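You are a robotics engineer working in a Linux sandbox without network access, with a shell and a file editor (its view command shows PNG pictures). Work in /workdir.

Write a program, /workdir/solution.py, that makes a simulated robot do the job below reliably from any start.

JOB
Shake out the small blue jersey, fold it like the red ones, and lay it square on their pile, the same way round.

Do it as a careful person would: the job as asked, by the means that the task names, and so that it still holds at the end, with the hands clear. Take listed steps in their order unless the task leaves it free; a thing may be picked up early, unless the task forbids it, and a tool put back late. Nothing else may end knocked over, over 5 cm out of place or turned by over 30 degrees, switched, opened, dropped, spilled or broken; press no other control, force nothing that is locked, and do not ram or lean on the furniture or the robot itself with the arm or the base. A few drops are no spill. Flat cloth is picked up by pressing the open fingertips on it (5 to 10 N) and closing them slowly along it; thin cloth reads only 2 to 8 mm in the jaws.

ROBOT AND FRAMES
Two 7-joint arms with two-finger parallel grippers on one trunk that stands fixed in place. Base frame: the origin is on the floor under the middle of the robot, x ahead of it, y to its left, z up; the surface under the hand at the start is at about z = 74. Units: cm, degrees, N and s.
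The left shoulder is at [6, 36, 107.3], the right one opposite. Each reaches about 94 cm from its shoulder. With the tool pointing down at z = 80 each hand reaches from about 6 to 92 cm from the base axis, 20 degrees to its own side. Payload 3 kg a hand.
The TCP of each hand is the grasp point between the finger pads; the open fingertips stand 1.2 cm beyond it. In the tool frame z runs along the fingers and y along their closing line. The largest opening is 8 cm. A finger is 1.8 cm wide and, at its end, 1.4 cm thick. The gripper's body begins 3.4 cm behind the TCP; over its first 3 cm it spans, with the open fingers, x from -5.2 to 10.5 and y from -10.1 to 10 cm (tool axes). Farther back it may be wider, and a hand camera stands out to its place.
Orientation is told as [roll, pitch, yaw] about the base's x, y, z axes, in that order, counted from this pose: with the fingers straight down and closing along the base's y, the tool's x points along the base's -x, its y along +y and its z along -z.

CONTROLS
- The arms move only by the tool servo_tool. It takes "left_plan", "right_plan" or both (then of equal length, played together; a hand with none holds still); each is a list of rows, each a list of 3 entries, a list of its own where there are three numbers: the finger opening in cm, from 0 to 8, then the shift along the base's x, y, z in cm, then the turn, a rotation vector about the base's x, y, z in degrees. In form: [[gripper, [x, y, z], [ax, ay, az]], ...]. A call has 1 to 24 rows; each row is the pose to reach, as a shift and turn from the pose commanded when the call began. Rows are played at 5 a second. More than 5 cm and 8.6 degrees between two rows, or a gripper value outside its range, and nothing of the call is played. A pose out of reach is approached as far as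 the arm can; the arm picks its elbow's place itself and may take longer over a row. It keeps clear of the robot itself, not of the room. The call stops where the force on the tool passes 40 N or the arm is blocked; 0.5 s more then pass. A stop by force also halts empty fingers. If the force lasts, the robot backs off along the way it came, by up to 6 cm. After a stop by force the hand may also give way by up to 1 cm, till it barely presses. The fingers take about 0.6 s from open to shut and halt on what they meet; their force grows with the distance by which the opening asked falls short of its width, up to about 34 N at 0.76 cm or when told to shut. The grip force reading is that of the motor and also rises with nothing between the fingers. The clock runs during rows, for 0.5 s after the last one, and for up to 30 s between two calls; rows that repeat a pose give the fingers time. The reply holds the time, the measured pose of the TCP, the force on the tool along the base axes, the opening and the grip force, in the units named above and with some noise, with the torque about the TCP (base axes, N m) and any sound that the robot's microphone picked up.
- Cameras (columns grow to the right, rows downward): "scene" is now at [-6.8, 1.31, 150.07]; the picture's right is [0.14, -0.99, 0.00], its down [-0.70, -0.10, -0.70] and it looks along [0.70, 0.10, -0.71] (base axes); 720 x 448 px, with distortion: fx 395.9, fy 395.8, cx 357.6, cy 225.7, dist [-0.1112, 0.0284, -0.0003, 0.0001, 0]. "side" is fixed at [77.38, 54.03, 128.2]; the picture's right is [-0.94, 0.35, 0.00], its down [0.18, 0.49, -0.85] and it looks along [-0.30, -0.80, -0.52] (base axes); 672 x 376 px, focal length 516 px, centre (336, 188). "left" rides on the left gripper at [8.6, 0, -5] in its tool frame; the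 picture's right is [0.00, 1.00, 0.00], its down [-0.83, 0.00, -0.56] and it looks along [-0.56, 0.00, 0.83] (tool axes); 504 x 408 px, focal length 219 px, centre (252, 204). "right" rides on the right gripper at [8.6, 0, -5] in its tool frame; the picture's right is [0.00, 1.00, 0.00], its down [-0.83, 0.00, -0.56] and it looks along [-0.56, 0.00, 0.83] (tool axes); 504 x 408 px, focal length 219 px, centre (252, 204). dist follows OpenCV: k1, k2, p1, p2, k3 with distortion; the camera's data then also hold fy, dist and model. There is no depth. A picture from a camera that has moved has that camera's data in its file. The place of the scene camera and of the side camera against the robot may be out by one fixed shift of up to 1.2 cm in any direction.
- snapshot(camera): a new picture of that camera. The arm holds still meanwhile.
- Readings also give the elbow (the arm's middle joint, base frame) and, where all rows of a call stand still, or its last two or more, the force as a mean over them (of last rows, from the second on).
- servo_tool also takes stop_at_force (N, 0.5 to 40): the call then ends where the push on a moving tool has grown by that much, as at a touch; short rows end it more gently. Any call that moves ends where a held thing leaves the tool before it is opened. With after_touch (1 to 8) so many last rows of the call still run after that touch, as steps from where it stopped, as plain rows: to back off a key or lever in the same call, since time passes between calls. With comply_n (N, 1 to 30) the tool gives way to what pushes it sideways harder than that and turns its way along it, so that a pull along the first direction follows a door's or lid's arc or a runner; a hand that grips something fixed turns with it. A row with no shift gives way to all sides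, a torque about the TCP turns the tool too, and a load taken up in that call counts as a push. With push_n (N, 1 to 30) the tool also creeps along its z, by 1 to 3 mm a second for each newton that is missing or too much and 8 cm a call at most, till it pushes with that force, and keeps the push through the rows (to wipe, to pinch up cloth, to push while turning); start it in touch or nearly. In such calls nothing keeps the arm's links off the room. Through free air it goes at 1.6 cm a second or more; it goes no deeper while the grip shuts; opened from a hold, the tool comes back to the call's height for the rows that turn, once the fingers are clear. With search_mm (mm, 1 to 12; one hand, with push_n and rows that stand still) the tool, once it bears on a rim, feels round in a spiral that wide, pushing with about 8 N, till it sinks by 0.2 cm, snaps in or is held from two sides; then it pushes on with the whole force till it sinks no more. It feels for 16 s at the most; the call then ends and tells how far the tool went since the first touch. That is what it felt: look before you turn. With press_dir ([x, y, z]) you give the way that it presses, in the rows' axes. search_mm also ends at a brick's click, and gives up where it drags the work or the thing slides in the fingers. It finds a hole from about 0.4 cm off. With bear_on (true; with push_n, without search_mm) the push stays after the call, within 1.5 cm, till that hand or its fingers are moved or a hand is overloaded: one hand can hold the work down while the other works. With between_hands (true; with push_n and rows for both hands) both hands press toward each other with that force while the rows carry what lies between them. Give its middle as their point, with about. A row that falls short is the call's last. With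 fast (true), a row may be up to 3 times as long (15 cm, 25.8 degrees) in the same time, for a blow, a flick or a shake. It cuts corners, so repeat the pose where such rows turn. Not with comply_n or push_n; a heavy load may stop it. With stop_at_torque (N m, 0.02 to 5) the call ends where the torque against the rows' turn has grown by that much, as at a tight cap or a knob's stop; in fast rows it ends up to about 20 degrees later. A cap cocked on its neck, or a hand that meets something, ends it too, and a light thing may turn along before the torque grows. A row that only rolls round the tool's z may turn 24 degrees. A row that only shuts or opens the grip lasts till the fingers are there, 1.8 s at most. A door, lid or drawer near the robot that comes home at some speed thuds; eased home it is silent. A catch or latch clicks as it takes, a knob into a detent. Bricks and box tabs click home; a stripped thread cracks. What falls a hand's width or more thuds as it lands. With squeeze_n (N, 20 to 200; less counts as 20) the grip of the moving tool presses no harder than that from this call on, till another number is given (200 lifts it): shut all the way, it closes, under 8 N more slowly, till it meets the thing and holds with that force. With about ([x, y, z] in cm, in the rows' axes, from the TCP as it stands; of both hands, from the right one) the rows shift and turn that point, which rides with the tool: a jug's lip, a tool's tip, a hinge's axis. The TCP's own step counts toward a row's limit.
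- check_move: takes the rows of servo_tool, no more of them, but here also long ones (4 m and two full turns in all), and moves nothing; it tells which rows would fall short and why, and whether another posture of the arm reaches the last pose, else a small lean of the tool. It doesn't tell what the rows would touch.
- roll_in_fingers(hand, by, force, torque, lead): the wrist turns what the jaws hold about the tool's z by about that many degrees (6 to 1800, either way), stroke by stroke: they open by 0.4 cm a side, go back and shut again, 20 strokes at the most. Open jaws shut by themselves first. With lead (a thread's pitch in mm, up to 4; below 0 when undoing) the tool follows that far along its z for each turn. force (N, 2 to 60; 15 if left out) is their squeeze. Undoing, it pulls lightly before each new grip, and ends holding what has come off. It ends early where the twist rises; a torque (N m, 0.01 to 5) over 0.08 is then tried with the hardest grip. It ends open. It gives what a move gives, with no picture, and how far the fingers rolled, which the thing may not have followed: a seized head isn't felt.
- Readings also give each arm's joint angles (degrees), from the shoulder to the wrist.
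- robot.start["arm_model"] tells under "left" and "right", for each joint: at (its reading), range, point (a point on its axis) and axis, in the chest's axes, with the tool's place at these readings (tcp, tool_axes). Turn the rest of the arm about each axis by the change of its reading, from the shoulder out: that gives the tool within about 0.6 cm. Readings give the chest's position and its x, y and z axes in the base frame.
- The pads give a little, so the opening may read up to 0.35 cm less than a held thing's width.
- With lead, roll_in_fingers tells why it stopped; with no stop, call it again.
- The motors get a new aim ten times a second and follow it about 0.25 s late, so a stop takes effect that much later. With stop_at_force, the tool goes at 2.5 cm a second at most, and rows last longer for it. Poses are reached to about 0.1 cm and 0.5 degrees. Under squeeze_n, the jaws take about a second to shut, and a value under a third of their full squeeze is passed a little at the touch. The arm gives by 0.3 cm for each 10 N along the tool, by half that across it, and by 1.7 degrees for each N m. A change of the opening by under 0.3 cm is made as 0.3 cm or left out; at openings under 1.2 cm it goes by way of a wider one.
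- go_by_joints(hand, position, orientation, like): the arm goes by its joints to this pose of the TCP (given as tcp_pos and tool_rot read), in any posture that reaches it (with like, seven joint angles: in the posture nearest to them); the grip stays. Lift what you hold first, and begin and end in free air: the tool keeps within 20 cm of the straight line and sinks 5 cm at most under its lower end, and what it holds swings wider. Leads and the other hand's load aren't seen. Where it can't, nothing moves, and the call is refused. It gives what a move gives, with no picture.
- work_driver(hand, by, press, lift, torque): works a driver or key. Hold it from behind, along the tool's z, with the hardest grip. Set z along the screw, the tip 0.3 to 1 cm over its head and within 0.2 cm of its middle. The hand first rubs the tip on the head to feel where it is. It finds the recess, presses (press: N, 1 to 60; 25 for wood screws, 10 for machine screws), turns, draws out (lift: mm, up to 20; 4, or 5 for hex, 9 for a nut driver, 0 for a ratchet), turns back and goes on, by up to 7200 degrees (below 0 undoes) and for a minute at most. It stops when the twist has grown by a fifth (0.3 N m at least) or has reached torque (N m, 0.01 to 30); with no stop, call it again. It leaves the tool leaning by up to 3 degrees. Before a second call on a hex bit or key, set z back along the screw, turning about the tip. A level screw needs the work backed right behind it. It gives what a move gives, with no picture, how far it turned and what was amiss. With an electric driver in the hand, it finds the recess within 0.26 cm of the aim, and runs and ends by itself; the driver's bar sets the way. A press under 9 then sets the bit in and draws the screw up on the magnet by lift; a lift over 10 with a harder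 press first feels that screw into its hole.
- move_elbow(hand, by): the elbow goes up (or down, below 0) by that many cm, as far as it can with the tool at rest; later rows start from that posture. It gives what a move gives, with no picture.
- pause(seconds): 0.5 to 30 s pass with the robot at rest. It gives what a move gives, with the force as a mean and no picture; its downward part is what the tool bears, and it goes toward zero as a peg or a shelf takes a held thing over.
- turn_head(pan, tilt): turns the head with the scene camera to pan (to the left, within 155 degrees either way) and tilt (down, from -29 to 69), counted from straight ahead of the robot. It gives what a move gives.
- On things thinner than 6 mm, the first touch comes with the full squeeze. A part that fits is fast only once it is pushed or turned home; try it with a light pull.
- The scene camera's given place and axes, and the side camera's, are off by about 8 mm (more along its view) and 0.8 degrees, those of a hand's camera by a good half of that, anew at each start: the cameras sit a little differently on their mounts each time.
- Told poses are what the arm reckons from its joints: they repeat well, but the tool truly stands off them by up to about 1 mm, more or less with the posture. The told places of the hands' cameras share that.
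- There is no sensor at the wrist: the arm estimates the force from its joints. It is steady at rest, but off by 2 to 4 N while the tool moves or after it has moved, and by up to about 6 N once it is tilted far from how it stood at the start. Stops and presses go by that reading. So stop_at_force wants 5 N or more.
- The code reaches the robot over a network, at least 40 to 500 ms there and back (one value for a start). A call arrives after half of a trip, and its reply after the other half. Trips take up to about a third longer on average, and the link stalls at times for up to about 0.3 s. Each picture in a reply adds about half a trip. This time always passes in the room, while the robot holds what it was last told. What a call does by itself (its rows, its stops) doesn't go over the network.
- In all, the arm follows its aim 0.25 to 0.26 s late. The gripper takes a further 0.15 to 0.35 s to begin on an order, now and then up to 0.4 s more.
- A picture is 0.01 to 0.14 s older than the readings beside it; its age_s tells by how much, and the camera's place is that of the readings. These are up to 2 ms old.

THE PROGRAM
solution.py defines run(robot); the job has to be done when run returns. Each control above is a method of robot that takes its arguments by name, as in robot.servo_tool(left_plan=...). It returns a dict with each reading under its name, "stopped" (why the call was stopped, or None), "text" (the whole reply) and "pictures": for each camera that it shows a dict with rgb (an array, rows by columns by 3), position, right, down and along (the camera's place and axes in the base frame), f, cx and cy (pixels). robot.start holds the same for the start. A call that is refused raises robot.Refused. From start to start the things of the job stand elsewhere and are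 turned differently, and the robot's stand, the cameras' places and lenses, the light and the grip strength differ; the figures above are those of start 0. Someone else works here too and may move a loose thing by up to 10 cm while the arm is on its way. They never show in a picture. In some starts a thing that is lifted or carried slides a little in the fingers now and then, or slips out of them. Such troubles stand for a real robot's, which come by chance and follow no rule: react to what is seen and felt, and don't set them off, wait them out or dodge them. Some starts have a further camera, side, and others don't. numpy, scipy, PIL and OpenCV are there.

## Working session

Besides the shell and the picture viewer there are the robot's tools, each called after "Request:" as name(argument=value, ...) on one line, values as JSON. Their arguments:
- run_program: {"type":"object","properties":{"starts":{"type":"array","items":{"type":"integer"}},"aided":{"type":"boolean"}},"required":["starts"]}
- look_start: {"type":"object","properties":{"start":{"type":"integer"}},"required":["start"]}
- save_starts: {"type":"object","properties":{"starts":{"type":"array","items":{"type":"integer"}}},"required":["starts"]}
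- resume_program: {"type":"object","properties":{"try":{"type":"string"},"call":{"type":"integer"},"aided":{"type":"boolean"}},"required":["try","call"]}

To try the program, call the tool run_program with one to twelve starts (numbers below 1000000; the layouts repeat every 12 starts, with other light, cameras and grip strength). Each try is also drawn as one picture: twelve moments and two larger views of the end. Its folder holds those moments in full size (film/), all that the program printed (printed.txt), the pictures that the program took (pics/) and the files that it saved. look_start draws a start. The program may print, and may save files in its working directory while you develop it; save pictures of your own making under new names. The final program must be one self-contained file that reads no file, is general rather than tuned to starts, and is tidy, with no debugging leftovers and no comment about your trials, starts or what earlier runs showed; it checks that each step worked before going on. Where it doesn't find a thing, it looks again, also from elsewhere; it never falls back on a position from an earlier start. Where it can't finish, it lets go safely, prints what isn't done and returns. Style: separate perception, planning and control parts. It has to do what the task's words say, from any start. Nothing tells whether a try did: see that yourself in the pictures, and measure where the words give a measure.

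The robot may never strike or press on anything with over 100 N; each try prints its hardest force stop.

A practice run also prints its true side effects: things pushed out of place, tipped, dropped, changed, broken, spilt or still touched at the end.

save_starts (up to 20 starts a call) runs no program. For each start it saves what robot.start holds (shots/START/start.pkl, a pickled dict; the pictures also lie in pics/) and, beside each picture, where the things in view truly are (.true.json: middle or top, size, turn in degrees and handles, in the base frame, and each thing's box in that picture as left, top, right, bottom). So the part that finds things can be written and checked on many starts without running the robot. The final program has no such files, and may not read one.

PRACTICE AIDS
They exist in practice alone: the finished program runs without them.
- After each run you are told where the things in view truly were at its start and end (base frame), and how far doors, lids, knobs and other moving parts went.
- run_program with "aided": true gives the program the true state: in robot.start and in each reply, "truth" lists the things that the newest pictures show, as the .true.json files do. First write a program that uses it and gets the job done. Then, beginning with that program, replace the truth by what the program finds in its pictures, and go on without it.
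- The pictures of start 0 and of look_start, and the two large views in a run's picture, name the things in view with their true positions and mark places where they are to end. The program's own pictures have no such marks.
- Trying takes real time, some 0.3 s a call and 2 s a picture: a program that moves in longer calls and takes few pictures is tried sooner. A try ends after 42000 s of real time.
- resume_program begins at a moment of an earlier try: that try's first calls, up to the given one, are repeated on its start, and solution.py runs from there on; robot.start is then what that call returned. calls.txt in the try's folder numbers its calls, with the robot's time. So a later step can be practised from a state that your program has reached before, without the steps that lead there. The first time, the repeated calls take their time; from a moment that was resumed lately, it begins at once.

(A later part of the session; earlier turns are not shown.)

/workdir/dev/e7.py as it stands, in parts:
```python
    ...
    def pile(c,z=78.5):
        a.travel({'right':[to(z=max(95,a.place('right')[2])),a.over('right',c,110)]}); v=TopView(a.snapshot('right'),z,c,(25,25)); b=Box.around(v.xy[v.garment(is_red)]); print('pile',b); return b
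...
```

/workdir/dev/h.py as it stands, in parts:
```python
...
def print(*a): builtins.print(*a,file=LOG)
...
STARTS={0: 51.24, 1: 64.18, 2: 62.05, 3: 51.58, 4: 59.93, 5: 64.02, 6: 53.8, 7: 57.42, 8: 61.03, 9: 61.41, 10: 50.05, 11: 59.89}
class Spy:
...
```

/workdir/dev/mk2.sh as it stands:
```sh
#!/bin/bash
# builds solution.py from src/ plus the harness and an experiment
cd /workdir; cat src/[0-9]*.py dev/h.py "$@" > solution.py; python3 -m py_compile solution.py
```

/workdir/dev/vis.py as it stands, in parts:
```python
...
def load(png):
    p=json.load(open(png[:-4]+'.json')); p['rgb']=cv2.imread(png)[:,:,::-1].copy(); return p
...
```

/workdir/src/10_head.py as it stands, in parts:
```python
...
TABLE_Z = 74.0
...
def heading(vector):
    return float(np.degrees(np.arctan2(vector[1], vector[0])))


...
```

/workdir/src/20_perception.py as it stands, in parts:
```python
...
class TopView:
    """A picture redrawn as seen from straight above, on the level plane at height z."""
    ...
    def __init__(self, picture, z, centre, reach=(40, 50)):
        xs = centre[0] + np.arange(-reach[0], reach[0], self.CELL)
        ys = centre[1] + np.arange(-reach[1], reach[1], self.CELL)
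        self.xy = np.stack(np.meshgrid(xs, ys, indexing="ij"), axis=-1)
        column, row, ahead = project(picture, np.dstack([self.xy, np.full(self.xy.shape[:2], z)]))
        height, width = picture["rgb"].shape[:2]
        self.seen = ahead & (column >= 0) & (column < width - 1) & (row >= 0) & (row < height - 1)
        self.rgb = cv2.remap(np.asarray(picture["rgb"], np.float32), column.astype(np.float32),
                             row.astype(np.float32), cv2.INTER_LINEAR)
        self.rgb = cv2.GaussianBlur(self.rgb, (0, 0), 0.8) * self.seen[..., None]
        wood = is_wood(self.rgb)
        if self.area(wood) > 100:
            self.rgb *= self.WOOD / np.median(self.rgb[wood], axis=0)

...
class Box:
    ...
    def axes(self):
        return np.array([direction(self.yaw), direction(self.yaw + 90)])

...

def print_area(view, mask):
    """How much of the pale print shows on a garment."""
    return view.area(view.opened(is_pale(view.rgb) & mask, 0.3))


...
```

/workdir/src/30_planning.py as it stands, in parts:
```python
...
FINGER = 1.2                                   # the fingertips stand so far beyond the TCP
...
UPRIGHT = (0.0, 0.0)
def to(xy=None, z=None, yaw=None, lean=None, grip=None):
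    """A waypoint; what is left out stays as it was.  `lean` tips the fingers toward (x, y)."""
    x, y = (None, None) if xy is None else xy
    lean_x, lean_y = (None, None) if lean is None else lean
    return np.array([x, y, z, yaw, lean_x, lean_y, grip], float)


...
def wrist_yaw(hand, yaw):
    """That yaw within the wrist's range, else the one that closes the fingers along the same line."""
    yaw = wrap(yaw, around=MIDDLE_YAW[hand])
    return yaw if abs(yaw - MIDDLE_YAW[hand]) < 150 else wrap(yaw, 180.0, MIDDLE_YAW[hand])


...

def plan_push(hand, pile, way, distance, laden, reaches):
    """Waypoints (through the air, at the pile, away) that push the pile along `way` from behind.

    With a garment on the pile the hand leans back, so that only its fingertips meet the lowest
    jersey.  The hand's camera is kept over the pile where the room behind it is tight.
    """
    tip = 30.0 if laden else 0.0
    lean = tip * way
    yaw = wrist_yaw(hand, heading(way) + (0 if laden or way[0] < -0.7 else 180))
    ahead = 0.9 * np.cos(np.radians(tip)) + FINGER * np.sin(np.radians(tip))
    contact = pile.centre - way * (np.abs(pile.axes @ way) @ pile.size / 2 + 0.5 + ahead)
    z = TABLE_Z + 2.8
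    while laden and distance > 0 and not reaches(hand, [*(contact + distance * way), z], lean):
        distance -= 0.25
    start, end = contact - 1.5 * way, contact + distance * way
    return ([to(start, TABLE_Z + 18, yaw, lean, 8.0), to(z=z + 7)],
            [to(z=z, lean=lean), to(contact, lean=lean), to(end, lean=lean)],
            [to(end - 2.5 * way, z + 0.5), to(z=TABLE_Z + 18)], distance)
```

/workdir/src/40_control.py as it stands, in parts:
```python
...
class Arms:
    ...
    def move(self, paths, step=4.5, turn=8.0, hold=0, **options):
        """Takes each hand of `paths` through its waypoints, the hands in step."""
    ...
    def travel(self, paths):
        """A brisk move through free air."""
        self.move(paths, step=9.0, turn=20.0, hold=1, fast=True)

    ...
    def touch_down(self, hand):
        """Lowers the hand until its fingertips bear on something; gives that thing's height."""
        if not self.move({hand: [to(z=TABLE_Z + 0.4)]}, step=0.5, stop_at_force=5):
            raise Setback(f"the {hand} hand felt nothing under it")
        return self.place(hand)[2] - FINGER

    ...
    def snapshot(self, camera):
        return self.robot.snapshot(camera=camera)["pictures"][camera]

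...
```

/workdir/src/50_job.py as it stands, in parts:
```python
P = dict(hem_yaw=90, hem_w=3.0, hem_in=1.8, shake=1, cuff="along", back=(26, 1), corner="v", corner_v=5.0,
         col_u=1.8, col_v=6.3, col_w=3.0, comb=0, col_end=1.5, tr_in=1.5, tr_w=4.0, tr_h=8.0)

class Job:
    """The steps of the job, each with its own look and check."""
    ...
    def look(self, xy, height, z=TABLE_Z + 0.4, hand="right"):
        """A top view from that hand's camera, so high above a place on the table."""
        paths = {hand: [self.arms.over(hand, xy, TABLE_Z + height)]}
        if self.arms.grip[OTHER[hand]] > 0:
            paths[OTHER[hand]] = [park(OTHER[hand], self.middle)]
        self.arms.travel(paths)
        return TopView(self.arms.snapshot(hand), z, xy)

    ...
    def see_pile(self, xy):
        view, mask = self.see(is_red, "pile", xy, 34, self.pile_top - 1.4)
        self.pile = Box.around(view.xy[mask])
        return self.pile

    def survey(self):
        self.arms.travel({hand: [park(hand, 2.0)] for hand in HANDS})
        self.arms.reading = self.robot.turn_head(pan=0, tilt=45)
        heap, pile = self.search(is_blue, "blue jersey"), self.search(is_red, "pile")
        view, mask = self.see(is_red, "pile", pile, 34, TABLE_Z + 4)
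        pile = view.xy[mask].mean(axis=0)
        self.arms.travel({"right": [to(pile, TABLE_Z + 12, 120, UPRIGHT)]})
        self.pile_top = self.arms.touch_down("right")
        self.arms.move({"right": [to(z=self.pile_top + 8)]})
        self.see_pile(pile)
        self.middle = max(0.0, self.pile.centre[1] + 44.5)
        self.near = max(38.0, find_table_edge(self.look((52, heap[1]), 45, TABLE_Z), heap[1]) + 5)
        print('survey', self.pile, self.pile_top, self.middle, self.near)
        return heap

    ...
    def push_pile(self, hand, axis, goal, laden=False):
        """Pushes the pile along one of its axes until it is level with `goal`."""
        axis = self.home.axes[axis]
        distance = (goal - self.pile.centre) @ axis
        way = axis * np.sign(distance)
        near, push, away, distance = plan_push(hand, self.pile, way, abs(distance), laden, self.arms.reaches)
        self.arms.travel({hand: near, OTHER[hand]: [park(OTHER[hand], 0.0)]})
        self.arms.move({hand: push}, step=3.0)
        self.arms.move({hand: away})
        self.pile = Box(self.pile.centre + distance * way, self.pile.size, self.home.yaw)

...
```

View /workdir/runs/010_start1/film.png

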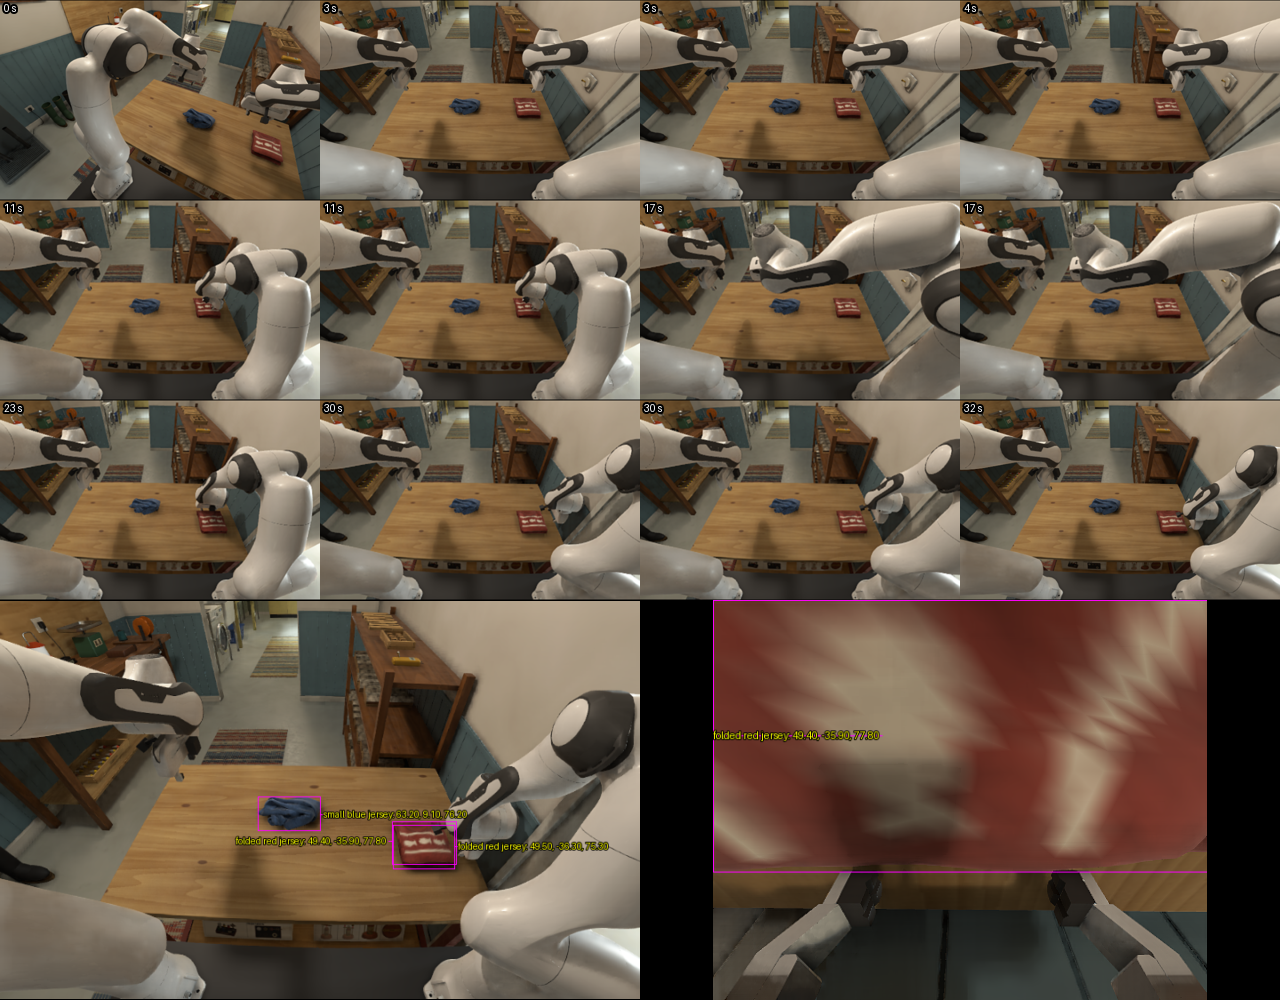

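View /workdir/runs/010_start4/film.png

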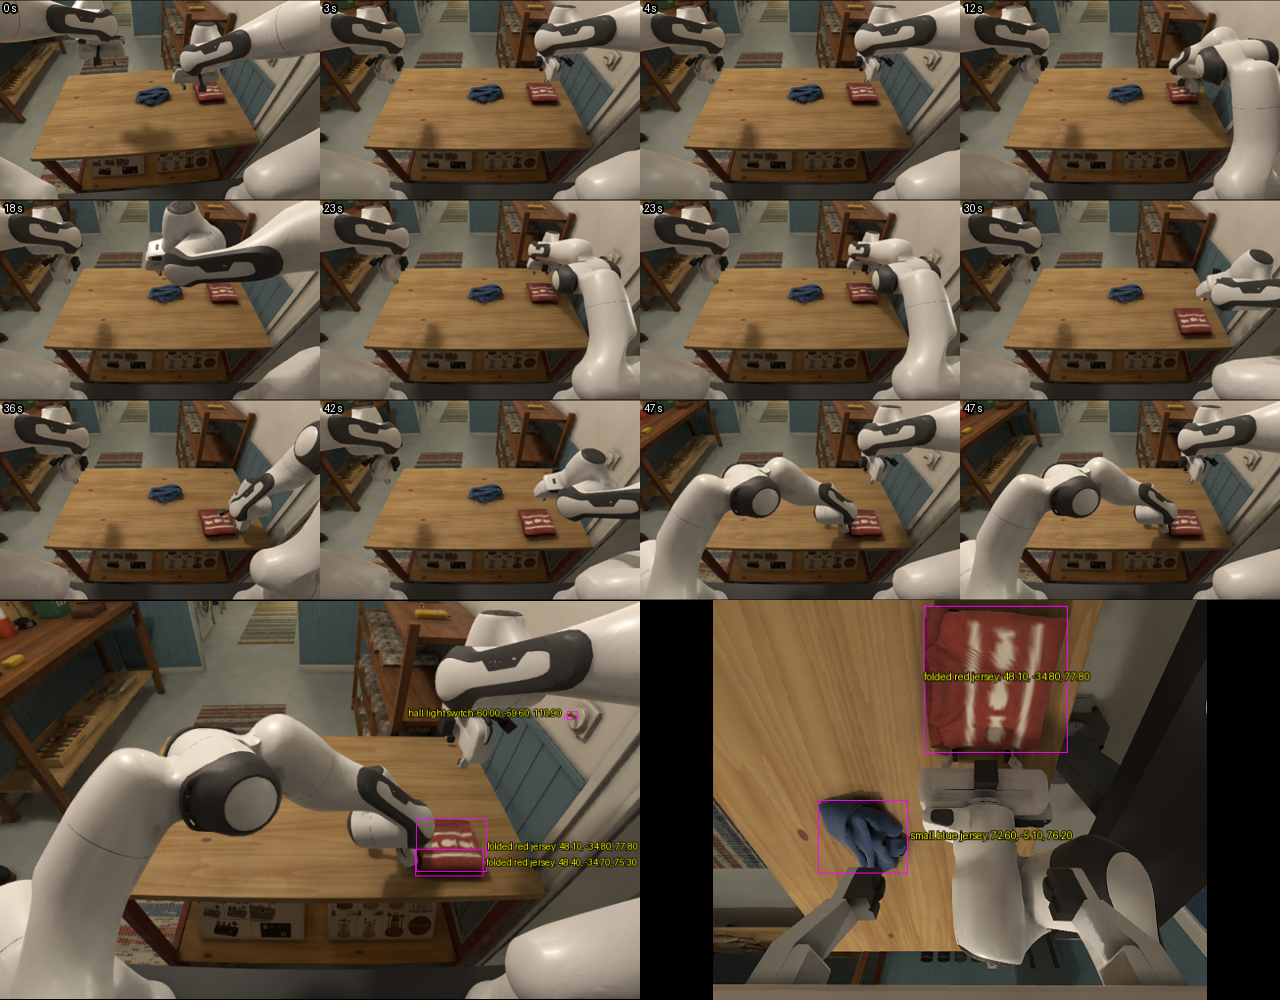

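```bash
cd /workdir; grep -h "stopped" runs/010_start*/log.txt runs/009_start*/log.txt | cut -c1-330; python3 -c "
import pickle,numpy as np
s=pickle.load(open('shots/0/start.pkl','rb'))
np.set_printoptions(precision=2,suppress=True)
for h in ('left','right'):
    m=s['arm_model'][h]
    print({k:np.array(v).tolist() for k,v in m.items()})
"; grep -v "jersey {" runs/010_start2/log.txt | head -24 | cut -c1-260
```

```text
  #8 t=12.8 r=28 n=24 R [ 68.  -40.4  80.3] [  0.   0. 120.] F[-0.2 -0.2 -0.7] w8.0 g0.0 J[  10.   36.  -14.  110.   14.   35. -133.] E[ 31. -34. 128.] stopped in row 14 (right hand): the force on the tool changed by as much as was asked; the commanded pose now lies on the row's line, as far along as 
  #8 t=11.5 r=27 n=24 R [ 62.4 -35.9  80. ] [  0.   0. 120.] F[1.6 0.1 3.6] w8.0 g0.1 J[  19.   31.  -18.  123.   18.   29. -133.] E[ 28. -31. 130.] stopped in row 16 (right hand): the force on the tool passed its limit at 56 N (the readings are from after the stop); the commanded pose is now the m
  #22 t=31.6 r=71 n=11 R [ 49.4 -47.7  77.1] [  0.   0. -89.] F[ 0.3  1.2 -0.2] w8.0 g0.0 J[-30.  23.  11. 144. -19.  14.  88.] E[ 24. -45. 133.] stopped in row 5 (right hand): the arm was blocked; the commanded pose is now the measured one
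    raise Setback(self.reading["stopped"])
<run_path>.Setback: stopped in row 5 (right hand): the arm was blocked; the commanded pose is now the measured one
  #8 t=15.4 r=36 n=24 R [ 67.2 -51.   80.1] [ -0.   0. 120.] F[ 0.8 -1.2  0.3] w8.0 g0.0 J[   8.   40.  -22.  108.   24.   37. -149.] E[ 32. -36. 127.] stopped in row 16 (right hand): the force on the tool passed its limit at 40 N (the readings are from after the stop); the commanded pose is now the m
  #8 t=12.3 r=28 n=24 R [ 72.6 -40.8  80.3] [  0.   0. 120.] F[0.2 2.2 1. ] w7.99 g0.1 J[  12.   44.  -18.   98.   18.   41. -135.] E[ 33. -33. 125.] stopped in row 14 (right hand): the force on the tool changed by as much as was asked; the commanded pose now lies on the row's line, as far along as 
  #27 t=47.1 r=104 n=8 L [ 48.5 -24.5  77. ] [ -0. -30. -90.] F[ 1.8 -0.2 -0.9] w7.99 g0.1 J[ 41.  53.  16.  93.  31.  14. -70.] E[ 27.  14. 120.] stopped in row 8 (left hand): the force on the tool passed its limit at 40 N (the readings are from after the stop); the commanded pose is now the mea
    raise Setback(self.reading["stopped"])
<run_path>.Setback: stopped in row 8 (left hand): the force on the tool passed its limit at 40 N (the readings are from after the stop); the commanded pose is now the measured one
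  #8 t=12.2 r=28 n=24 R [ 72.  -50.8  80.3] [  0.   0. 120.] F[-0.4  0.3  1.2] w8.0 g0.0 J[   2.   45.  -16.   96.   17.   42. -143.] E[ 34. -37. 124.] stopped in row 14 (right hand): the force on the tool changed by as much as was asked; the commanded pose now lies on the row's line, as far along as 
  #8 t=10.4 r=24 n=24 R [ 67.9 -35.8  80.3] [  0.   0. 120.] F[0.4 0.3 0.2] w8.0 g0.0 J[  17.   37.  -16.  111.   16.   35. -131.] E[ 31. -31. 128.] stopped in row 14 (right hand): the force on the tool changed by as much as was asked; the commanded pose now lies on the row's line, as far along as 
  #11 t=20.1 r=46 n=24 R [ 69.8 -40.7  80.2] [ 0. -0. 90.] F[0.3 0.8 0.5] w8.0 g0.0 stopped in row 14 (right hand): the force on the tool changed by as much as was asked; the commanded pose now lies on the row's line, as far along as 
  #11 t=14.9 r=35 n=24 R [ 64.2 -35.8  80.3] [ 0. -0. 90.] F[1.1 0.1 1. ] w8.0 g0.0 stopped in row 13 (right hand): the force on the tool changed by as much as was asked; the commanded pose now lies on the row's line, as far along as 
  #11 t=18.6 r=40 n=24 R [ 68.9 -40.3  80.3] [ 0.  0. 90.] F[ 1.4  0.2 -1.3] w8.01 g0.0 stopped in row 14 (right hand): the force on the tool changed by as much as was asked; the commanded pose now lies on the row's line, as far along as 
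  #25 t=43.6 r=112 n=6 R [ 63.1 -24.6  76.2] [ 0. 38. 94.] F[1.2 0.  0.2] w8.01 g0.0 stopped in row 6 (right hand): the force on the tool passed its limit at 40 N (the readings are from after the stop); the commanded pose is now the me
    raise Setback(self.reading["stopped"])
<run_path>.Setback: stopped in row 6 (right hand): the force on the tool passed its limit at 40 N (the readings are from after the stop); the commanded pose is now the measured one
  #11 t=19.0 r=44 n=24 R [ 74.1 -50.5  80.1] [ 0.  0. 90.] F[ 3.  -1.4 -0.7] w8.0 g0.2 stopped in row 15 (right hand): the force on the tool changed by as much as was asked; the commanded pose now lies on the row's line, as far along as 
  #11 t=17.3 r=38 n=24 R [ 69.2 -50.9  80.2] [ 0. -0. 90.] F[-0.9  0.5 -0.7] w8.0 g0.1 stopped in row 14 (right hand): the force on the tool changed by as much as was asked; the commanded pose now lies on the row's line, as far along as 
  #11 t=17.3 r=40 n=24 R [ 68.9 -40.6  80.3] [-0. -0. 90.] F[ 0.5 -0.7  1.9] w8.0 g0.0 stopped in row 14 (right hand): the force on the tool changed by as much as was asked; the commanded pose now lies on the row's line, as far along as 
  #25 t=41.7 r=156 n=8 R [ 64.8 -26.6  76.2] [ 0. 38. 93.] F[ 0.2 -0.1  0.6] w8.0 g0.1 stopped in row 7 (right hand): the force on the tool passed its limit at 40 N (the readings are from after the stop); the commanded pose is now the me
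    raise Setback(self.reading["stopped"])
<run_path>.Setback: stopped in row 7 (right hand): the force on the tool passed its limit at 40 N (the readings are from after the stop); the commanded pose is now the measured one
  #11 t=16.7 r=39 n=24 R [ 74.4 -40.8  80.3] [ 0.  0. 90.] F[-0.2  0.5  1.2] w7.99 g0.0 stopped in row 14 (right hand): the force on the tool changed by as much as was asked; the commanded pose now lies on the row's line, as far along as 
  #11 t=16.2 r=37 n=24 R [ 73.8 -50.8  80.3] [ 0.  0. 90.] F[-1.1 -1.2 -0.5] w8.0 g0.1 stopped in row 14 (right hand): the force on the tool changed by as much as was asked; the commanded pose now lies on the row's line, as far along as 
  #11 t=15.6 r=35 n=24 R [ 69.8 -36.   80.3] [-0. -0. 90.] F[-1.2  0.   0.1] w8.0 g0.0 stopped in row 13 (right hand): the force on the tool changed by as much as was asked; the commanded pose now lies on the row's line, as far along as 
  #11 t=16.0 r=40 n=24 R [ 69.8 -40.2  79.9] [ 0.  0. 90.] F[0.2 0.4 3.6] w7.99 g0.1 stopped in row 16 (right hand): the force on the tool changed by as much as was asked; the commanded pose now lies on the row's line, as far along as 
  #11 t=14.5 r=33 n=24 R [ 67.9 -50.7  80.4] [ 0.  0. 90.] F[-0.5  0.8  0.5] w8.0 g0.0 stopped in row 14 (right hand): the force on the tool changed by as much as was asked; the commanded pose now lies on the row's line, as far along as 
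  #11 t=15.6 r=38 n=24 R [ 64.  -35.8  80.3] [ 0.  0. 90.] F[-0.9  2.3  1.2] w7.99 g0.0 stopped in row 14 (right hand): the force on the tool changed by as much as was asked; the commanded pose now lies on the row's line, as far along as 
{'at': [16.4, -10.6, 5.26, 129.23, 1.11, 61.42, 21.05], 'range': [[-164.0, 164.0], [-99.0, 99.0], [-164.0, 164.0], [6.0, 174.0], [-164.0, 164.0], [-33.0, 179.0], [-209.0, 119.0]], 'point': [[6.0, 36.0, 0.0], [6.0, 36.0, 0.0], [0.43, 37.64, 31.06], [7.96, 34.64, 32.57], [43.04, 20.97, 21.38], [43.04, 20.97, 21.38], [51.24, 17.82, 10.67]], 'axis': [[0.0, 0.0, -1.0], [0.2823, 0.9593, 0.0], [0.1764, -0.0519, -0.9829], [0.3675, 0.9299, 0.0168], [-0.8189, 0.3149, 0.4799], [0.3589, 0.9334, -0.0001], [0.0016, -0.0005, 1.0]], 'slides': [False, False, False, False, False, False, False], 'tcp': [51.22, 17.83, 0.67], 'tool_axes': [[-1.0, -0.0003, 0.0016], [-0.0003, 1.0, 0.0005], [-0.0016, 0.0005, -1.0]]}
{'at': [6.07, 10.21, 3.94, 116.69, -0.86, 53.15, 10.43], 'range': [[-164.0, 164.0], [-99.0, 99.0], [-164.0, 164.0], [6.0, 174.0], [-164.0, 164.0], [-33.0, 179.0], [-209.0, 119.0]], 'point': [[6.0, -36.0, 0.0], [6.0, -36.0, 0.0], [11.57, -35.41, 31.1], [19.57, -33.99, 29.64], [54.66, -27.62, 13.2], [54.66, -27.62, 13.2], [63.31, -26.02, 2.49]], 'axis': [[0.0, 0.0, 1.0], [-0.1058, 0.9944, 0.0], [0.1763, 0.0188, 0.9842], [-0.1729, 0.9849, 0.0122], [0.7866, 0.1455, -0.6001], [-0.1817, 0.9834, 0.0002], [-0.0006, 0.0001, -1.0]], 'slides': [False, False, False, False, False, False, False], 'tcp': [63.3, -26.02, -7.51], 'tool_axes': [[-1.0, -0.0007, 0.0006], [-0.0007, 1.0, 0.0001], [-0.0006, 0.0001, -1.0]]}
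  #1 t=2.7 r=5 n=6 L [ 52.  38. 106.] [  0.  -0. -90.] F[-2.8 -2.1  0. ] w8.0 g0.0 J[  8. -14. -10. 136.  -3.  58. -90.] E[  6.  37. 140.] R [ 52. -28. 106.] [ 0.  0. 90.] F[-0.4 -0.5 -0.5] w8.0 g0.0 J[  9. -13.   1. 135.   0.  58. -80.] E[  7. -36. 140.] 
  #2 turn_head {'pan': 0, 'tilt': 45}
  #3 snap scene
  #4 snap scene
  #5 t=8.5 r=20 n=6 L [ 52.  36. 106.] [  0.  -0. -90.] F[-2.  -1.2 -0.6] w8.0 g0.0 J[  9. -14.  -9. 136.  -2.  58. -88.] E[  6.  37. 140.] R [ 60.1 -52.9 100.5] [   0.   20. -180.] F[ 0.1  1.  -1.7] w8.0 g0.0 J[   5.    1.  -23.  134.   14.   26. -210.] E[ 14
  #6 snap right
  #7 t=11.6 r=25 n=5 R [ 67.2 -50.9  86. ] [ -0.   0. 120.] F[ 1.  -0.6 -0.4] w8.0 g0.0 J[  11.   33.  -26.  109.   21.   43. -147.] E[ 30. -35. 130.] 
  #8 t=15.4 r=36 n=24 R [ 67.2 -51.   80.1] [ -0.   0. 120.] F[ 0.8 -1.2  0.3] w8.0 g0.0 J[   8.   40.  -22.  108.   24.   37. -149.] E[ 32. -36. 127.] stopped in row 16 (right hand): the force on the tool passed its limit at 40 N (the readings are from after 
  #9 t=16.5 r=39 n=2 R [ 67.3 -51.   86.8] [ -0.   0. 120.] F[-0.2  0.5 -0.8] w8.0 g0.1 J[  10.   32.  -25.  109.   19.   43. -146.] E[ 29. -36. 130.] 
  #10 t=18.4 r=43 n=5 L [ 52.  36. 106.] [  0.  -0. -90.] F[-2.2 -1.3 -0.8] w8.0 g0.0 J[  9. -14.  -9. 136.  -2.  58. -88.] E[  6.  37. 140.] R [ 60.9 -50.8 100.4] [  -0.   20. -180.] F[ 0.6  1.1 -2.1] w8.0 g0.1 J[   2.    1.  -18.  134.   13.   26. -206.] E[ 
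  #11 snap right
  #12 t=21.2 r=49 n=7 L [ 52.  36. 106.] [  0.  -0. -90.] F[-1.7 -1.  -0.6] w8.0 g0.1 J[  9. -14.  -9. 136.  -2.  58. -88.] E[  6.  37. 140.] R [ 45.6  -6.5 111.3] [  0.  20. 180.] F[ 0.4  0.4 -0.8] w8.0 g0.0 J[  18.  -20.   20.  137.   -8.   46. -136.] E[  2.
  #13 snap right
survey Box(centre=array([ 67.3, -50.8]), size=array([17. , 16.8]), yaw=0.7742087244987488) 78.88 0.0 38.0
  #14 t=24.1 r=54 n=7 L [ 52.1  36.  106. ] [  0.  -0. -90.] F[-1.4 -1.3 -0.3] w8.0 g0.0 J[  9. -14.  -9. 136.  -2.  58. -88.] E[  6.  37. 140.] R [ 60.9 -50.9 100.4] [   0.   20. -180.] F[-0.1  0.8 -1.8] w8.0 g0.1 J[  10.    2.  -25.  134.   14.   26. -207.] 
  #15 snap right
  #16 t=26.6 r=61 n=5 L [ 52.  36. 106.] [  0.   0. -90.] F[-1.6 -0.3 -0.3] w8.0 g0.0 J[  9. -14.  -8. 136.  -3.  58. -88.] E[  6.  37. 140.] R [ 78.5 -50.7  83.9] [ -0.  -0. 180.] F[-0.7  0.6 -1.2] w8.0 g0.0 J[  -2.   52.  -13.   76.   13.   54. -198.] E[ 36.
  #17 t=29.5 r=68 n=11 R [ 58.9 -50.8  76.7] [ -0.   0. 180.] F[ 0.3 -0.9 -1.1] w8.0 g0.2 J[ -17.   32.    1.  126.   -1.   22. -195.] E[ 29. -43. 130.] 
  #18 t=31.3 r=71 n=5 R [ 61.4 -50.8  92. ] [ -0.   0. 180.] F[-0.3 -0.5 -2.3] w8.0 g0.1 J[ -18.   16.    3.  122.   -1.   42. -194.] E[ 22. -41. 136.] 
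  #19 t=33.0 r=74 n=4 L [ 52.  36. 106.] [  0.   0. -90.] F[-1.6 -0.6 -1.4] w8.0 g0.1 J[  9. -14.  -8. 136.  -3.  58. -88.] E[  6.  37. 140.] R [ 42.7 -50.7 100.4] [ -0.  20. 180.] F[-0.4  0.9 -1.5] w8.0 g0.0 J[ -13.  -29.  -11.  164.    6.   26. -209.] E[ -3.
  #20 snap right
pile Box(centre=array([ 48.6, -50.4]), size=array([17. , 16.7]), yaw=0.7848274111747742) [ 49.  -33.6]
  #21 t=37.4 r=83 n=16 L [ 52.   35.9 106.1] [  0.  -0. -90.] F[-2.8 -0.9 -1.3] w8.0 g0.2 J[  9. -14.  -9. 136.  -2.  58. -88.] E[  6.  37. 140.] R [ 48.5 -61.8  83.8] [  0.   0. -90.] F[-1.  -0.8 -1.1] w8.0 g0.1 J[-45.  16.  13. 138.  -8.  26.  64.] E[ 19. -4
  #22 t=40.2 r=92 n=10 R [ 48.6 -43.4  76.8] [ -0.   0. -90.] F[-0.6  0.  -2.3] w8.0 g0.1 J[-20.  22.   7. 148. -14.  11.  90.] E[ 24. -41. 134.] 
```

```bash
cd /workdir
python3 - <<'EOF'
import re
p='src/20_perception.py'; s=open(p).read()
s=s.replace('''def print_area(view, mask):''','''def find_height(pictures, xy):
    """The z at which two pictures from different places agree about what lies around xy."""
    heights = np.arange(TABLE_Z, TABLE_Z + 16, 0.2)
    likeness = [np.corrcoef([TopView(picture, z, xy, (6, 6)).rgb[..., 1].ravel() for picture in pictures])[0, 1]
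                for z in heights]
    return heights[np.nanargmax(likeness)]


def print_area(view, mask):''')
open(p,'w').write(s)

p='src/30_planning.py'; s=open(p).read()
i=s.index('def plan_push')
s=s[:i]+'''def plan_push(hand, pile, way, distance, laden):
    """Waypoints (through the air, at the pile, away) that push the pile along `way` from behind.

    With a garment on the pile the hand leans back, so that only its fingertips meet the lowest
    jersey.  Except on the pile's far side, the hand's camera is kept over the pile.
    """
    tip, z = (P['tip'], P['tip_z']) if laden else (0.0, TABLE_Z + 2.8)
    lean = tip * way
    yaw = wrist_yaw(hand, heading(way) + (0 if way[0] < -0.7 else 180))
    ahead = 0.9 * np.cos(np.radians(tip)) + FINGER * np.sin(np.radians(tip))
    contact = pile.centre - way * (np.abs(pile.axes @ way) @ pile.size / 2 + 0.5 + ahead)
    start, end = contact - 1.2 * way, contact + distance * way
    return ([to(start, TABLE_Z + 20, yaw, lean, 8.0), to(z=z + 8)],
            [to(z=z, lean=lean), to(contact, lean=lean), to(end, lean=lean)],
            [to(end - 2.5 * way, z + 0.5), to(z=TABLE_Z + 20)])
'''
open(p,'w').write(s)

p='src/50_job.py'; s=open(p).read()
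s=s.replace("tr_h=8.0)","tr_h=8.0, tip=25.0, tip_z=75.9, push_step=3.0)")
s=s.replace('''        self.arms.travel({"right": [to(pile, TABLE_Z + 12, 120, UPRIGHT)]})
        self.pile_top = self.arms.touch_down("right")
        self.arms.move({"right": [to(z=self.pile_top + 8)]})
        self.see_pile(pile)
''','''        self.pile_top = find_height([view.picture, self.look(pile + (0, 14), 34).picture], pile)
        self.see_pile(pile)
''')
s=s.replace('''        near, push, away, distance = plan_push(hand, self.pile, way, abs(distance), laden, self.arms.reaches)
''','''        distance = abs(distance)
        near, push, away = plan_push(hand, self.pile, way, distance, laden)
''').replace("self.arms.move({hand: push}, step=3.0)","self.arms.move({hand: push}, step=P['push_step'])")
open(p,'w').write(s)
p='src/20_perception.py'; s=open(p).read()
s=s.replace('''        xs = centre[0] + np.arange''','''        self.picture = picture
        xs = centre[0] + np.arange''')
open(p,'w').write(s)
EOF
cat > dev/e9.py <<'EOF'
def run(robot):
    k=min(STARTS,key=lambda i:abs(STARTS[i]-robot.start['left_tcp_pos'][0])); robot=Spy(robot); robot.joints=True
    try: go(robot,k)
    except Exception:
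        import traceback; print(traceback.format_exc())
def go(robot,k):
    j=Job(robot); heap=j.survey(); a=j.arms
    j.home=j.see_pile(j.pile.centre)
    dock=np.array([50.5,heap[1]-26])
    P.update({0:dict(),1:dict(),2:dict(tip_z=76.3),3:dict(tip_z=76.8),4:dict(),5:dict(tip=18,tip_z=75.9),6:dict(tip_z=76.3),7:dict(push_step=1.5),8:dict(push_step=1.5),9:dict(),10:dict(tip=18),11:dict(tip_z=76.8,push_step=1.5)}[k])
    def push(*x):
        try: j.push_pile(*x)
        except Setback as e:
            print('SETBACK',e); a.snapshot('side') if 'side' in robot.start['pictures'] else 0; a.move({x[0]:[to(z=92)]})
        print('pile',x,j.see_pile(j.pile.centre))
    for rep in range(2):
        if k in (9,3,8,7) and rep==0:
            ang=25 if k in(9,3) else 35
            way=-j.home.axes[0]; L=(j.pile.centre-dock)[0]
            near,ps,away=plan_push('right',j.pile,way,L,False); sh=L*np.tan(np.radians(ang))
            for w in near[:1]+ps[1:2]: w[1]-=sh/5
            ps[2][1]+=sh*.8; away[0][1]+=sh*.8
            a.travel({'right':near}); a.move({'right':ps},step=3); a.move({'right':away})
            print('slant',sh,j.see_pile(j.pile.centre+L*way))
            push('right',1,dock)
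        else:
            push('right',1,dock); push('right',0,dock)
        push('left',0,j.home.centre,True); push('right',1,j.home.centre,True)
    print('home',j.home)
EOF
dev/mk2.sh dev/e9.py
```

```text
(no output)
```

Request:
run_program(starts=[0,1,2,3,4,5,6,7,8,9,10,11], aided=true)

```text
start 0: the program ran to its end; ended at 50 s after 29 calls; force stops 0; side effects: js pile was pushed out of place; picture: runs/011_start0/film.png
truly, at the start (base frame, cm): small blue jersey middle [69.5, 1.0, 76.2], its own corners (two of the hem, then the upper outer ends) [[63.6, -0.8, 74.2], [62.0, 4.6, 74.2], [71.2, 4.2, 75.4], [76.9, 1.1, 75.7]], the middle of its top edge [68.2, 13.1, 74.2], 20% lying open; folded red jersey middle [67.5, -40.6, 77.8], turned -89.0 degrees; folded red jersey middle [67.0, -41.0, 75.3], turned -91.0 degrees
truly, at the end (base frame, cm): small blue jersey middle [69.5, 1.0, 76.2], its own corners (two of the hem, then the upper outer ends) [[63.6, -0.8, 74.2], [62.0, 4.6, 74.2], [71.2, 4.2, 75.4], [76.9, 1.1, 75.7]], the middle of its top edge [68.2, 13.1, 74.2], 20% lying open; folded red jersey middle [66.8, -23.7, 77.8], turned -87.0 degrees; folded red jersey middle [67.0, -23.9, 75.3], turned -88.0 degrees; hall light switch middle [55.0, -59.6, 110.9], turned to 50.0 degrees (shut 0.0, open 50.0)
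truly, parts that move: hall light switch turns from 0 (shut) to 50 (open) degrees: 50 at the start, 50 to 50 on the way, 50 at the end

start 1: the program ran to its end; ended at 89 s after 54 calls; force stops 0; side effects: none; picture: runs/011_start1/film.png
truly, at the start (base frame, cm): small blue jersey middle [63.2, 9.1, 76.2], its own corners (two of the hem, then the upper outer ends) [[57.1, 10.0, 74.2], [58.0, 15.6, 74.2], [66.1, 11.2, 75.4], [69.9, 5.9, 75.7]], the middle of its top edge [67.2, 20.6, 74.2], 20% lying open; folded red jersey middle [62.5, -35.6, 77.8], turned -89.0 degrees; folded red jersey middle [62.0, -36.0, 75.3], turned -91.0 degrees
truly, at the end (base frame, cm): small blue jersey middle [63.1, 9.1, 76.1], its own corners (two of the hem, then the upper outer ends) [[57.1, 10.0, 74.2], [58.0, 15.6, 74.2], [66.1, 11.2, 75.4], [69.9, 5.9, 75.8]], the middle of its top edge [67.2, 20.4, 74.2], 20% lying open; folded red jersey middle [62.1, -34.9, 77.8], turned -89.0 degrees; folded red jersey middle [62.3, -35.4, 75.3], turned -90.0 degrees
truly, parts that move: hall light switch turns from 0 (shut) to 50 (open) degrees: 50 at the start, 50 to 50 on the way, 50 at the end

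start 2: the program ran to its end; ended at 86 s after 49 calls; force stops 0; side effects: js pile was pushed out of place; picture: runs/011_start2/film.png
truly, at the start (base frame, cm): small blue jersey middle [64.5, -6.6, 76.2], its own corners (two of the hem, then the upper outer ends) [[58.3, -6.2, 74.2], [58.6, -0.7, 74.2], [67.2, -4.2, 75.4], [71.5, -9.1, 75.7]], the middle of its top edge [67.4, 5.2, 74.2], 20% lying open; folded red jersey middle [67.5, -50.6, 77.8], turned -89.0 degrees; folded red jersey middle [67.0, -51.0, 75.3], turned -91.0 degrees
truly, at the end (base frame, cm): small blue jersey middle [64.5, -6.6, 76.2], its own corners (two of the hem, then the upper outer ends) [[58.3, -6.2, 74.2], [58.6, -0.7, 74.2], [67.2, -4.2, 75.4], [71.5, -9.1, 75.7]], the middle of its top edge [67.4, 5.2, 74.2], 20% lying open; folded red jersey middle [66.0, -32.8, 77.8], turned -89.0 degrees; folded red jersey middle [66.2, -33.0, 75.3], turned -91.0 degrees; hall light switch middle [55.0, -69.6, 110.9], turned to 50.0 degrees (shut 0.0, open 50.0)
truly, parts that move: hall light switch turns from 0 (shut) to 50 (open) degrees: 50 at the start, 50 to 50 on the way, 50 at the end

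start 3: the program ran to its end; ended at 48 s after 29 calls; force stops 1, the hardest at 40 N; side effects: js pile was pushed out of place; picture: runs/011_start3/film.png
truly, at the start (base frame, cm): small blue jersey middle [68.1, -4.0, 76.2], its own corners (two of the hem, then the upper outer ends) [[62.0, -4.6, 74.2], [61.6, 1.0, 74.2], [70.5, -1.3, 75.4], [75.4, -5.5, 75.7]], the middle of its top edge [69.4, 8.1, 74.2], 20% lying open; hall light switch middle [55.0, -59.6, 110.9], turned to 50.0 degrees (shut 0.0, open 50.0); folded red jersey middle [67.5, -40.6, 77.8], turned -89.0 degrees; folded red jersey middle [67.0, -41.0, 75.3], turned -91.0 degrees
truly, at the end (base frame, cm): small blue jersey middle [68.1, -4.0, 76.2], its own corners (two of the hem, then the upper outer ends) [[62.0, -4.6, 74.2], [61.6, 1.0, 74.2], [70.5, -1.3, 75.4], [75.4, -5.5, 75.7]], the middle of its top edge [69.4, 8.1, 74.2], 20% lying open; folded red jersey middle [56.7, -29.5, 77.8], turned -87.0 degrees; folded red jersey middle [56.1, -29.8, 75.3], turned -88.0 degrees; hall light switch middle [55.0, -59.6, 110.9], turned to 50.0 degrees (shut 0.0, open 50.0)
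truly, parts that move: hall light switch turns from 0 (shut) to 50 (open) degrees: 50 at the start, 50 to 50 on the way, 50 at the end

start 4: the program ran to its end; ended at 45 s after 28 calls; force stops 1, the hardest at 63 N; side effects: js pile was pushed out of place; picture: runs/011_start4/film.png
truly, at the start (base frame, cm): small blue jersey middle [72.6, -5.1, 76.2], its own corners (two of the hem, then the upper outer ends) [[66.5, -6.1, 74.2], [65.6, -0.6, 74.2], [74.7, -2.1, 75.4], [80.0, -5.9, 75.7]], the middle of its top edge [72.9, 7.1, 74.2], 20% lying open; folded red jersey middle [72.5, -40.6, 77.8], turned -89.0 degrees; folded red jersey middle [72.0, -41.0, 75.3], turned -91.0 degrees
truly, at the end (base frame, cm): small blue jersey middle [72.6, -5.1, 76.2], its own corners (two of the hem, then the upper outer ends) [[66.5, -6.1, 74.2], [65.6, -0.6, 74.2], [74.7, -2.1, 75.4], [80.0, -5.9, 75.7]], the middle of its top edge [72.9, 7.1, 74.2], 20% lying open; folded red jersey middle [64.2, -30.5, 77.8], turned -91.0 degrees; folded red jersey middle [64.4, -31.0, 75.3], turned -93.0 degrees; hall light switch middle [60.0, -59.6, 110.9], turned to 50.0 degrees (shut 0.0, open 50.0)
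truly, parts that move: hall light switch turns from 0 (shut) to 50 (open) degrees: 50 at the start, 50 to 50 on the way, 50 at the end

start 5: the program ran to its end; ended at 100 s after 54 calls; force stops 0; side effects: js pile was pushed out of place; picture: runs/011_start5/film.png
truly, at the start (base frame, cm): small blue jersey middle [76.5, -13.6, 76.2], its own corners (two of the hem, then the upper outer ends) [[70.3, -13.0, 74.2], [70.9, -7.4, 74.2], [79.3, -11.3, 75.4], [83.3, -16.4, 75.7]], the middle of its top edge [79.9, -2.0, 74.2], 20% lying open
truly, at the end (base frame, cm): small blue jersey middle [76.5, -13.6, 76.2], its own corners (two of the hem, then the upper outer ends) [[70.3, -13.0, 74.2], [70.9, -7.4, 74.2], [79.3, -11.3, 75.4], [83.3, -16.4, 75.7]], the middle of its top edge [79.9, -2.0, 74.2], 20% lying open; folded red jersey middle [51.1, -50.2, 77.8], turned -90.0 degrees; folded red jersey middle [51.3, -50.6, 75.3], turned -90.0 degrees; hall light switch middle [60.0, -69.6, 110.9], turned to 50.0 degrees (shut 0.0, open 50.0)
truly, parts that move: hall light switch turns from 0 (shut) to 50 (open) degrees: 50 at the start, 50 to 50 on the way, 50 at the end

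start 6: the program ran to its end; ended at 43 s after 29 calls; force stops 0; side effects: js pile was pushed out of place; picture: runs/011_start6/film.png
truly, at the start (base frame, cm): small blue jersey middle [71.1, 1.9, 76.2], its own corners (two of the hem, then the upper outer ends) [[65.3, 3.9, 74.2], [67.2, 9.2, 74.2], [74.4, 3.5, 75.4], [77.1, -2.5, 75.7]], the middle of its top edge [77.2, 12.4, 74.2], 20% lying open; folded red jersey middle [67.5, -35.6, 77.8], turned -89.0 degrees; folded red jersey middle [67.0, -36.0, 75.3], turned -91.0 degrees; hall light switch middle [55.0, -54.6, 110.9], turned to 50.0 degrees (shut 0.0, open 50.0)
truly, at the end (base frame, cm): small blue jersey middle [71.1, 1.9, 76.2], its own corners (two of the hem, then the upper outer ends) [[65.3, 3.9, 74.2], [67.2, 9.2, 74.2], [74.4, 3.5, 75.4], [77.1, -2.5, 75.7]], the middle of its top edge [77.2, 12.4, 74.2], 20% lying open; folded red jersey middle [67.1, -23.1, 77.8], turned -86.0 degrees; folded red jersey middle [67.1, -23.3, 75.3], turned -87.0 degrees; hall light switch middle [55.0, -54.6, 110.9], turned to 50.0 degrees (shut 0.0, open 50.0)
truly, parts that move: hall light switch turns from 0 (shut) to 50 (open) degrees: 50 at the start, 50 to 50 on the way, 50 at the end

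start 7: the program ran to its end; ended at 106 s after 54 calls; force stops 0; side effects: none; picture: runs/011_start7/film.png
truly, at the start (base frame, cm): small blue jersey middle [69.5, 3.6, 76.2], its own corners (two of the hem, then the upper outer ends) [[63.7, 5.8, 74.2], [65.7, 11.1, 74.2], [72.8, 5.1, 75.4], [75.4, -0.9, 75.7]], the middle of its top edge [75.9, 14.0, 74.2], 20% lying open; hall light switch middle [55.0, -59.6, 110.9], turned to 50.0 degrees (shut 0.0, open 50.0); folded red jersey middle [67.5, -40.6, 77.8], turned -89.0 degrees; folded red jersey middle [67.0, -41.0, 75.3], turned -91.0 degrees
truly, at the end (base frame, cm): small blue jersey middle [69.5, 3.6, 76.1], its own corners (two of the hem, then the upper outer ends) [[63.7, 5.8, 74.2], [65.7, 11.1, 74.2], [72.8, 5.1, 75.4], [75.4, -1.0, 75.8]], the middle of its top edge [75.8, 13.8, 74.2], 20% lying open; hall light switch middle [55.0, -59.6, 110.9], turned to 50.0 degrees (shut 0.0, open 50.0); folded red jersey middle [67.6, -39.2, 77.8], turned -87.0 degrees; folded red jersey middle [67.9, -39.5, 75.3], turned -90.0 degrees
truly, parts that move: hall light switch turns from 0 (shut) to 50 (open) degrees: 50 at the start, 50 to 50 on the way, 50 at the end

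start 8: the program ran to its end; ended at 89 s after 54 calls; force stops 0; side effects: js pile was pushed out of place; picture: runs/011_start8/film.png
truly, at the start (base frame, cm): small blue jersey middle [70.9, -9.1, 76.2], its own corners (two of the hem, then the upper outer ends) [[64.7, -9.5, 74.2], [64.4, -3.9, 74.2], [73.3, -6.4, 75.4], [78.1, -10.8, 75.7]], the middle of its top edge [72.4, 2.9, 74.2], 20% lying open; folded red jersey middle [67.5, -50.6, 77.8], turned -89.0 degrees
truly, at the end (base frame, cm): small blue jersey middle [70.9, -9.1, 76.2], its own corners (two of the hem, then the upper outer ends) [[64.7, -9.5, 74.2], [64.4, -3.9, 74.2], [73.3, -6.4, 75.4], [78.1, -10.8, 75.7]], the middle of its top edge [72.4, 2.9, 74.2], 20% lying open; folded red jersey middle [50.6, -49.8, 77.8], turned -87.0 degrees; folded red jersey middle [50.6, -50.1, 75.3], turned -90.0 degrees
truly, parts that move: hall light switch turns from 0 (shut) to 50 (open) degrees: 50 at the start, 50 to 50 on the way, 50 at the end

start 9: the program ran to its end; ended at 96 s after 54 calls; force stops 0; side effects: none; picture: runs/011_start9/film.png
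truly, at the start (base frame, cm): small blue jersey middle [66.6, 2.5, 76.2], its own corners (two of the hem, then the upper outer ends) [[60.9, 4.8, 74.2], [63.0, 9.9, 74.2], [70.0, 3.9, 75.4], [72.5, -2.2, 75.7]], the middle of its top edge [73.2, 12.7, 74.2], 20% lying open; folded red jersey middle [62.5, -35.6, 77.8], turned -89.0 degrees; folded red jersey middle [62.0, -36.0, 75.3], turned -91.0 degrees
truly, at the end (base frame, cm): small blue jersey middle [66.6, 2.5, 76.1], its own corners (two of the hem, then the upper outer ends) [[60.9, 4.8, 74.2], [63.0, 9.9, 74.2], [70.0, 3.9, 75.4], [72.4, -2.2, 75.7]], the middle of its top edge [73.2, 12.7, 74.2], 20% lying open; folded red jersey middle [61.5, -34.7, 77.8], turned -87.0 degrees; folded red jersey middle [61.7, -35.1, 75.3], turned -90.0 degrees
truly, parts that move: hall light switch turns from 0 (shut) to 50 (open) degrees: 50 at the start, 50 to 50 on the way, 50 at the end

start 10: the program ran to its end; ended at 50 s after 29 calls; force stops 0; side effects: js pile was pushed out of place; picture: runs/011_start10/film.png
truly, at the start (base frame, cm): small blue jersey middle [65.7, 4.0, 76.2], its own corners (two of the hem, then the upper outer ends) [[59.7, 5.2, 74.2], [60.9, 10.7, 74.2], [68.8, 5.9, 75.4], [72.3, 0.4, 75.7]], the middle of its top edge [70.5, 15.2, 74.2], 19% lying open; folded red jersey middle [67.5, -40.6, 77.8], turned -89.0 degrees; folded red jersey middle [67.0, -41.0, 75.3], turned -91.0 degrees
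truly, at the end (base frame, cm): small blue jersey middle [65.7, 4.0, 76.2], its own corners (two of the hem, then the upper outer ends) [[59.7, 5.2, 74.2], [60.9, 10.7, 74.2], [68.8, 5.9, 75.4], [72.3, 0.4, 75.7]], the middle of its top edge [70.5, 15.2, 74.2], 19% lying open; folded red jersey middle [66.0, -22.5, 77.8], turned -86.0 degrees; folded red jersey middle [66.1, -22.6, 75.3], turned -87.0 degrees; hall light switch middle [55.0, -59.6, 110.9], turned to 50.0 degrees (shut 0.0, open 50.0)
truly, parts that move: hall light switch turns from 0 (shut) to 50 (open) degrees: 50 at the start, 50 to 50 on the way, 50 at the end

start 11: the program ran to its end; ended at 114 s after 54 calls; force stops 0; side effects: js pile was pushed out of place; picture: runs/011_start11/film.png
truly, at the start (base frame, cm): small blue jersey middle [76.1, -5.9, 76.2], its own corners (two of the hem, then the upper outer ends) [[69.9, -5.4, 74.2], [70.5, 0.2, 74.2], [78.9, -3.6, 75.4], [83.0, -8.7, 75.7]], the middle of its top edge [79.5, 5.7, 74.2], 19% lying open
truly, at the end (base frame, cm): small blue jersey middle [76.1, -5.9, 76.2], its own corners (two of the hem, then the upper outer ends) [[69.9, -5.4, 74.2], [70.5, 0.2, 74.2], [78.9, -3.6, 75.4], [83.0, -8.7, 75.7]], the middle of its top edge [79.5, 5.7, 74.2], 19% lying open; folded red jersey middle [51.0, -49.8, 77.8], turned -90.0 degrees; folded red jersey middle [51.0, -49.8, 75.3], turned -91.0 degrees; hall light switch middle [60.0, -69.6, 110.9], turned to 50.0 degrees (shut 0.0, open 50.0)
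truly, parts that move: hall light switch turns from 0 (shut) to 50 (open) degrees: 50 at the start, 50 to 50 on the way, 50 at the end
```

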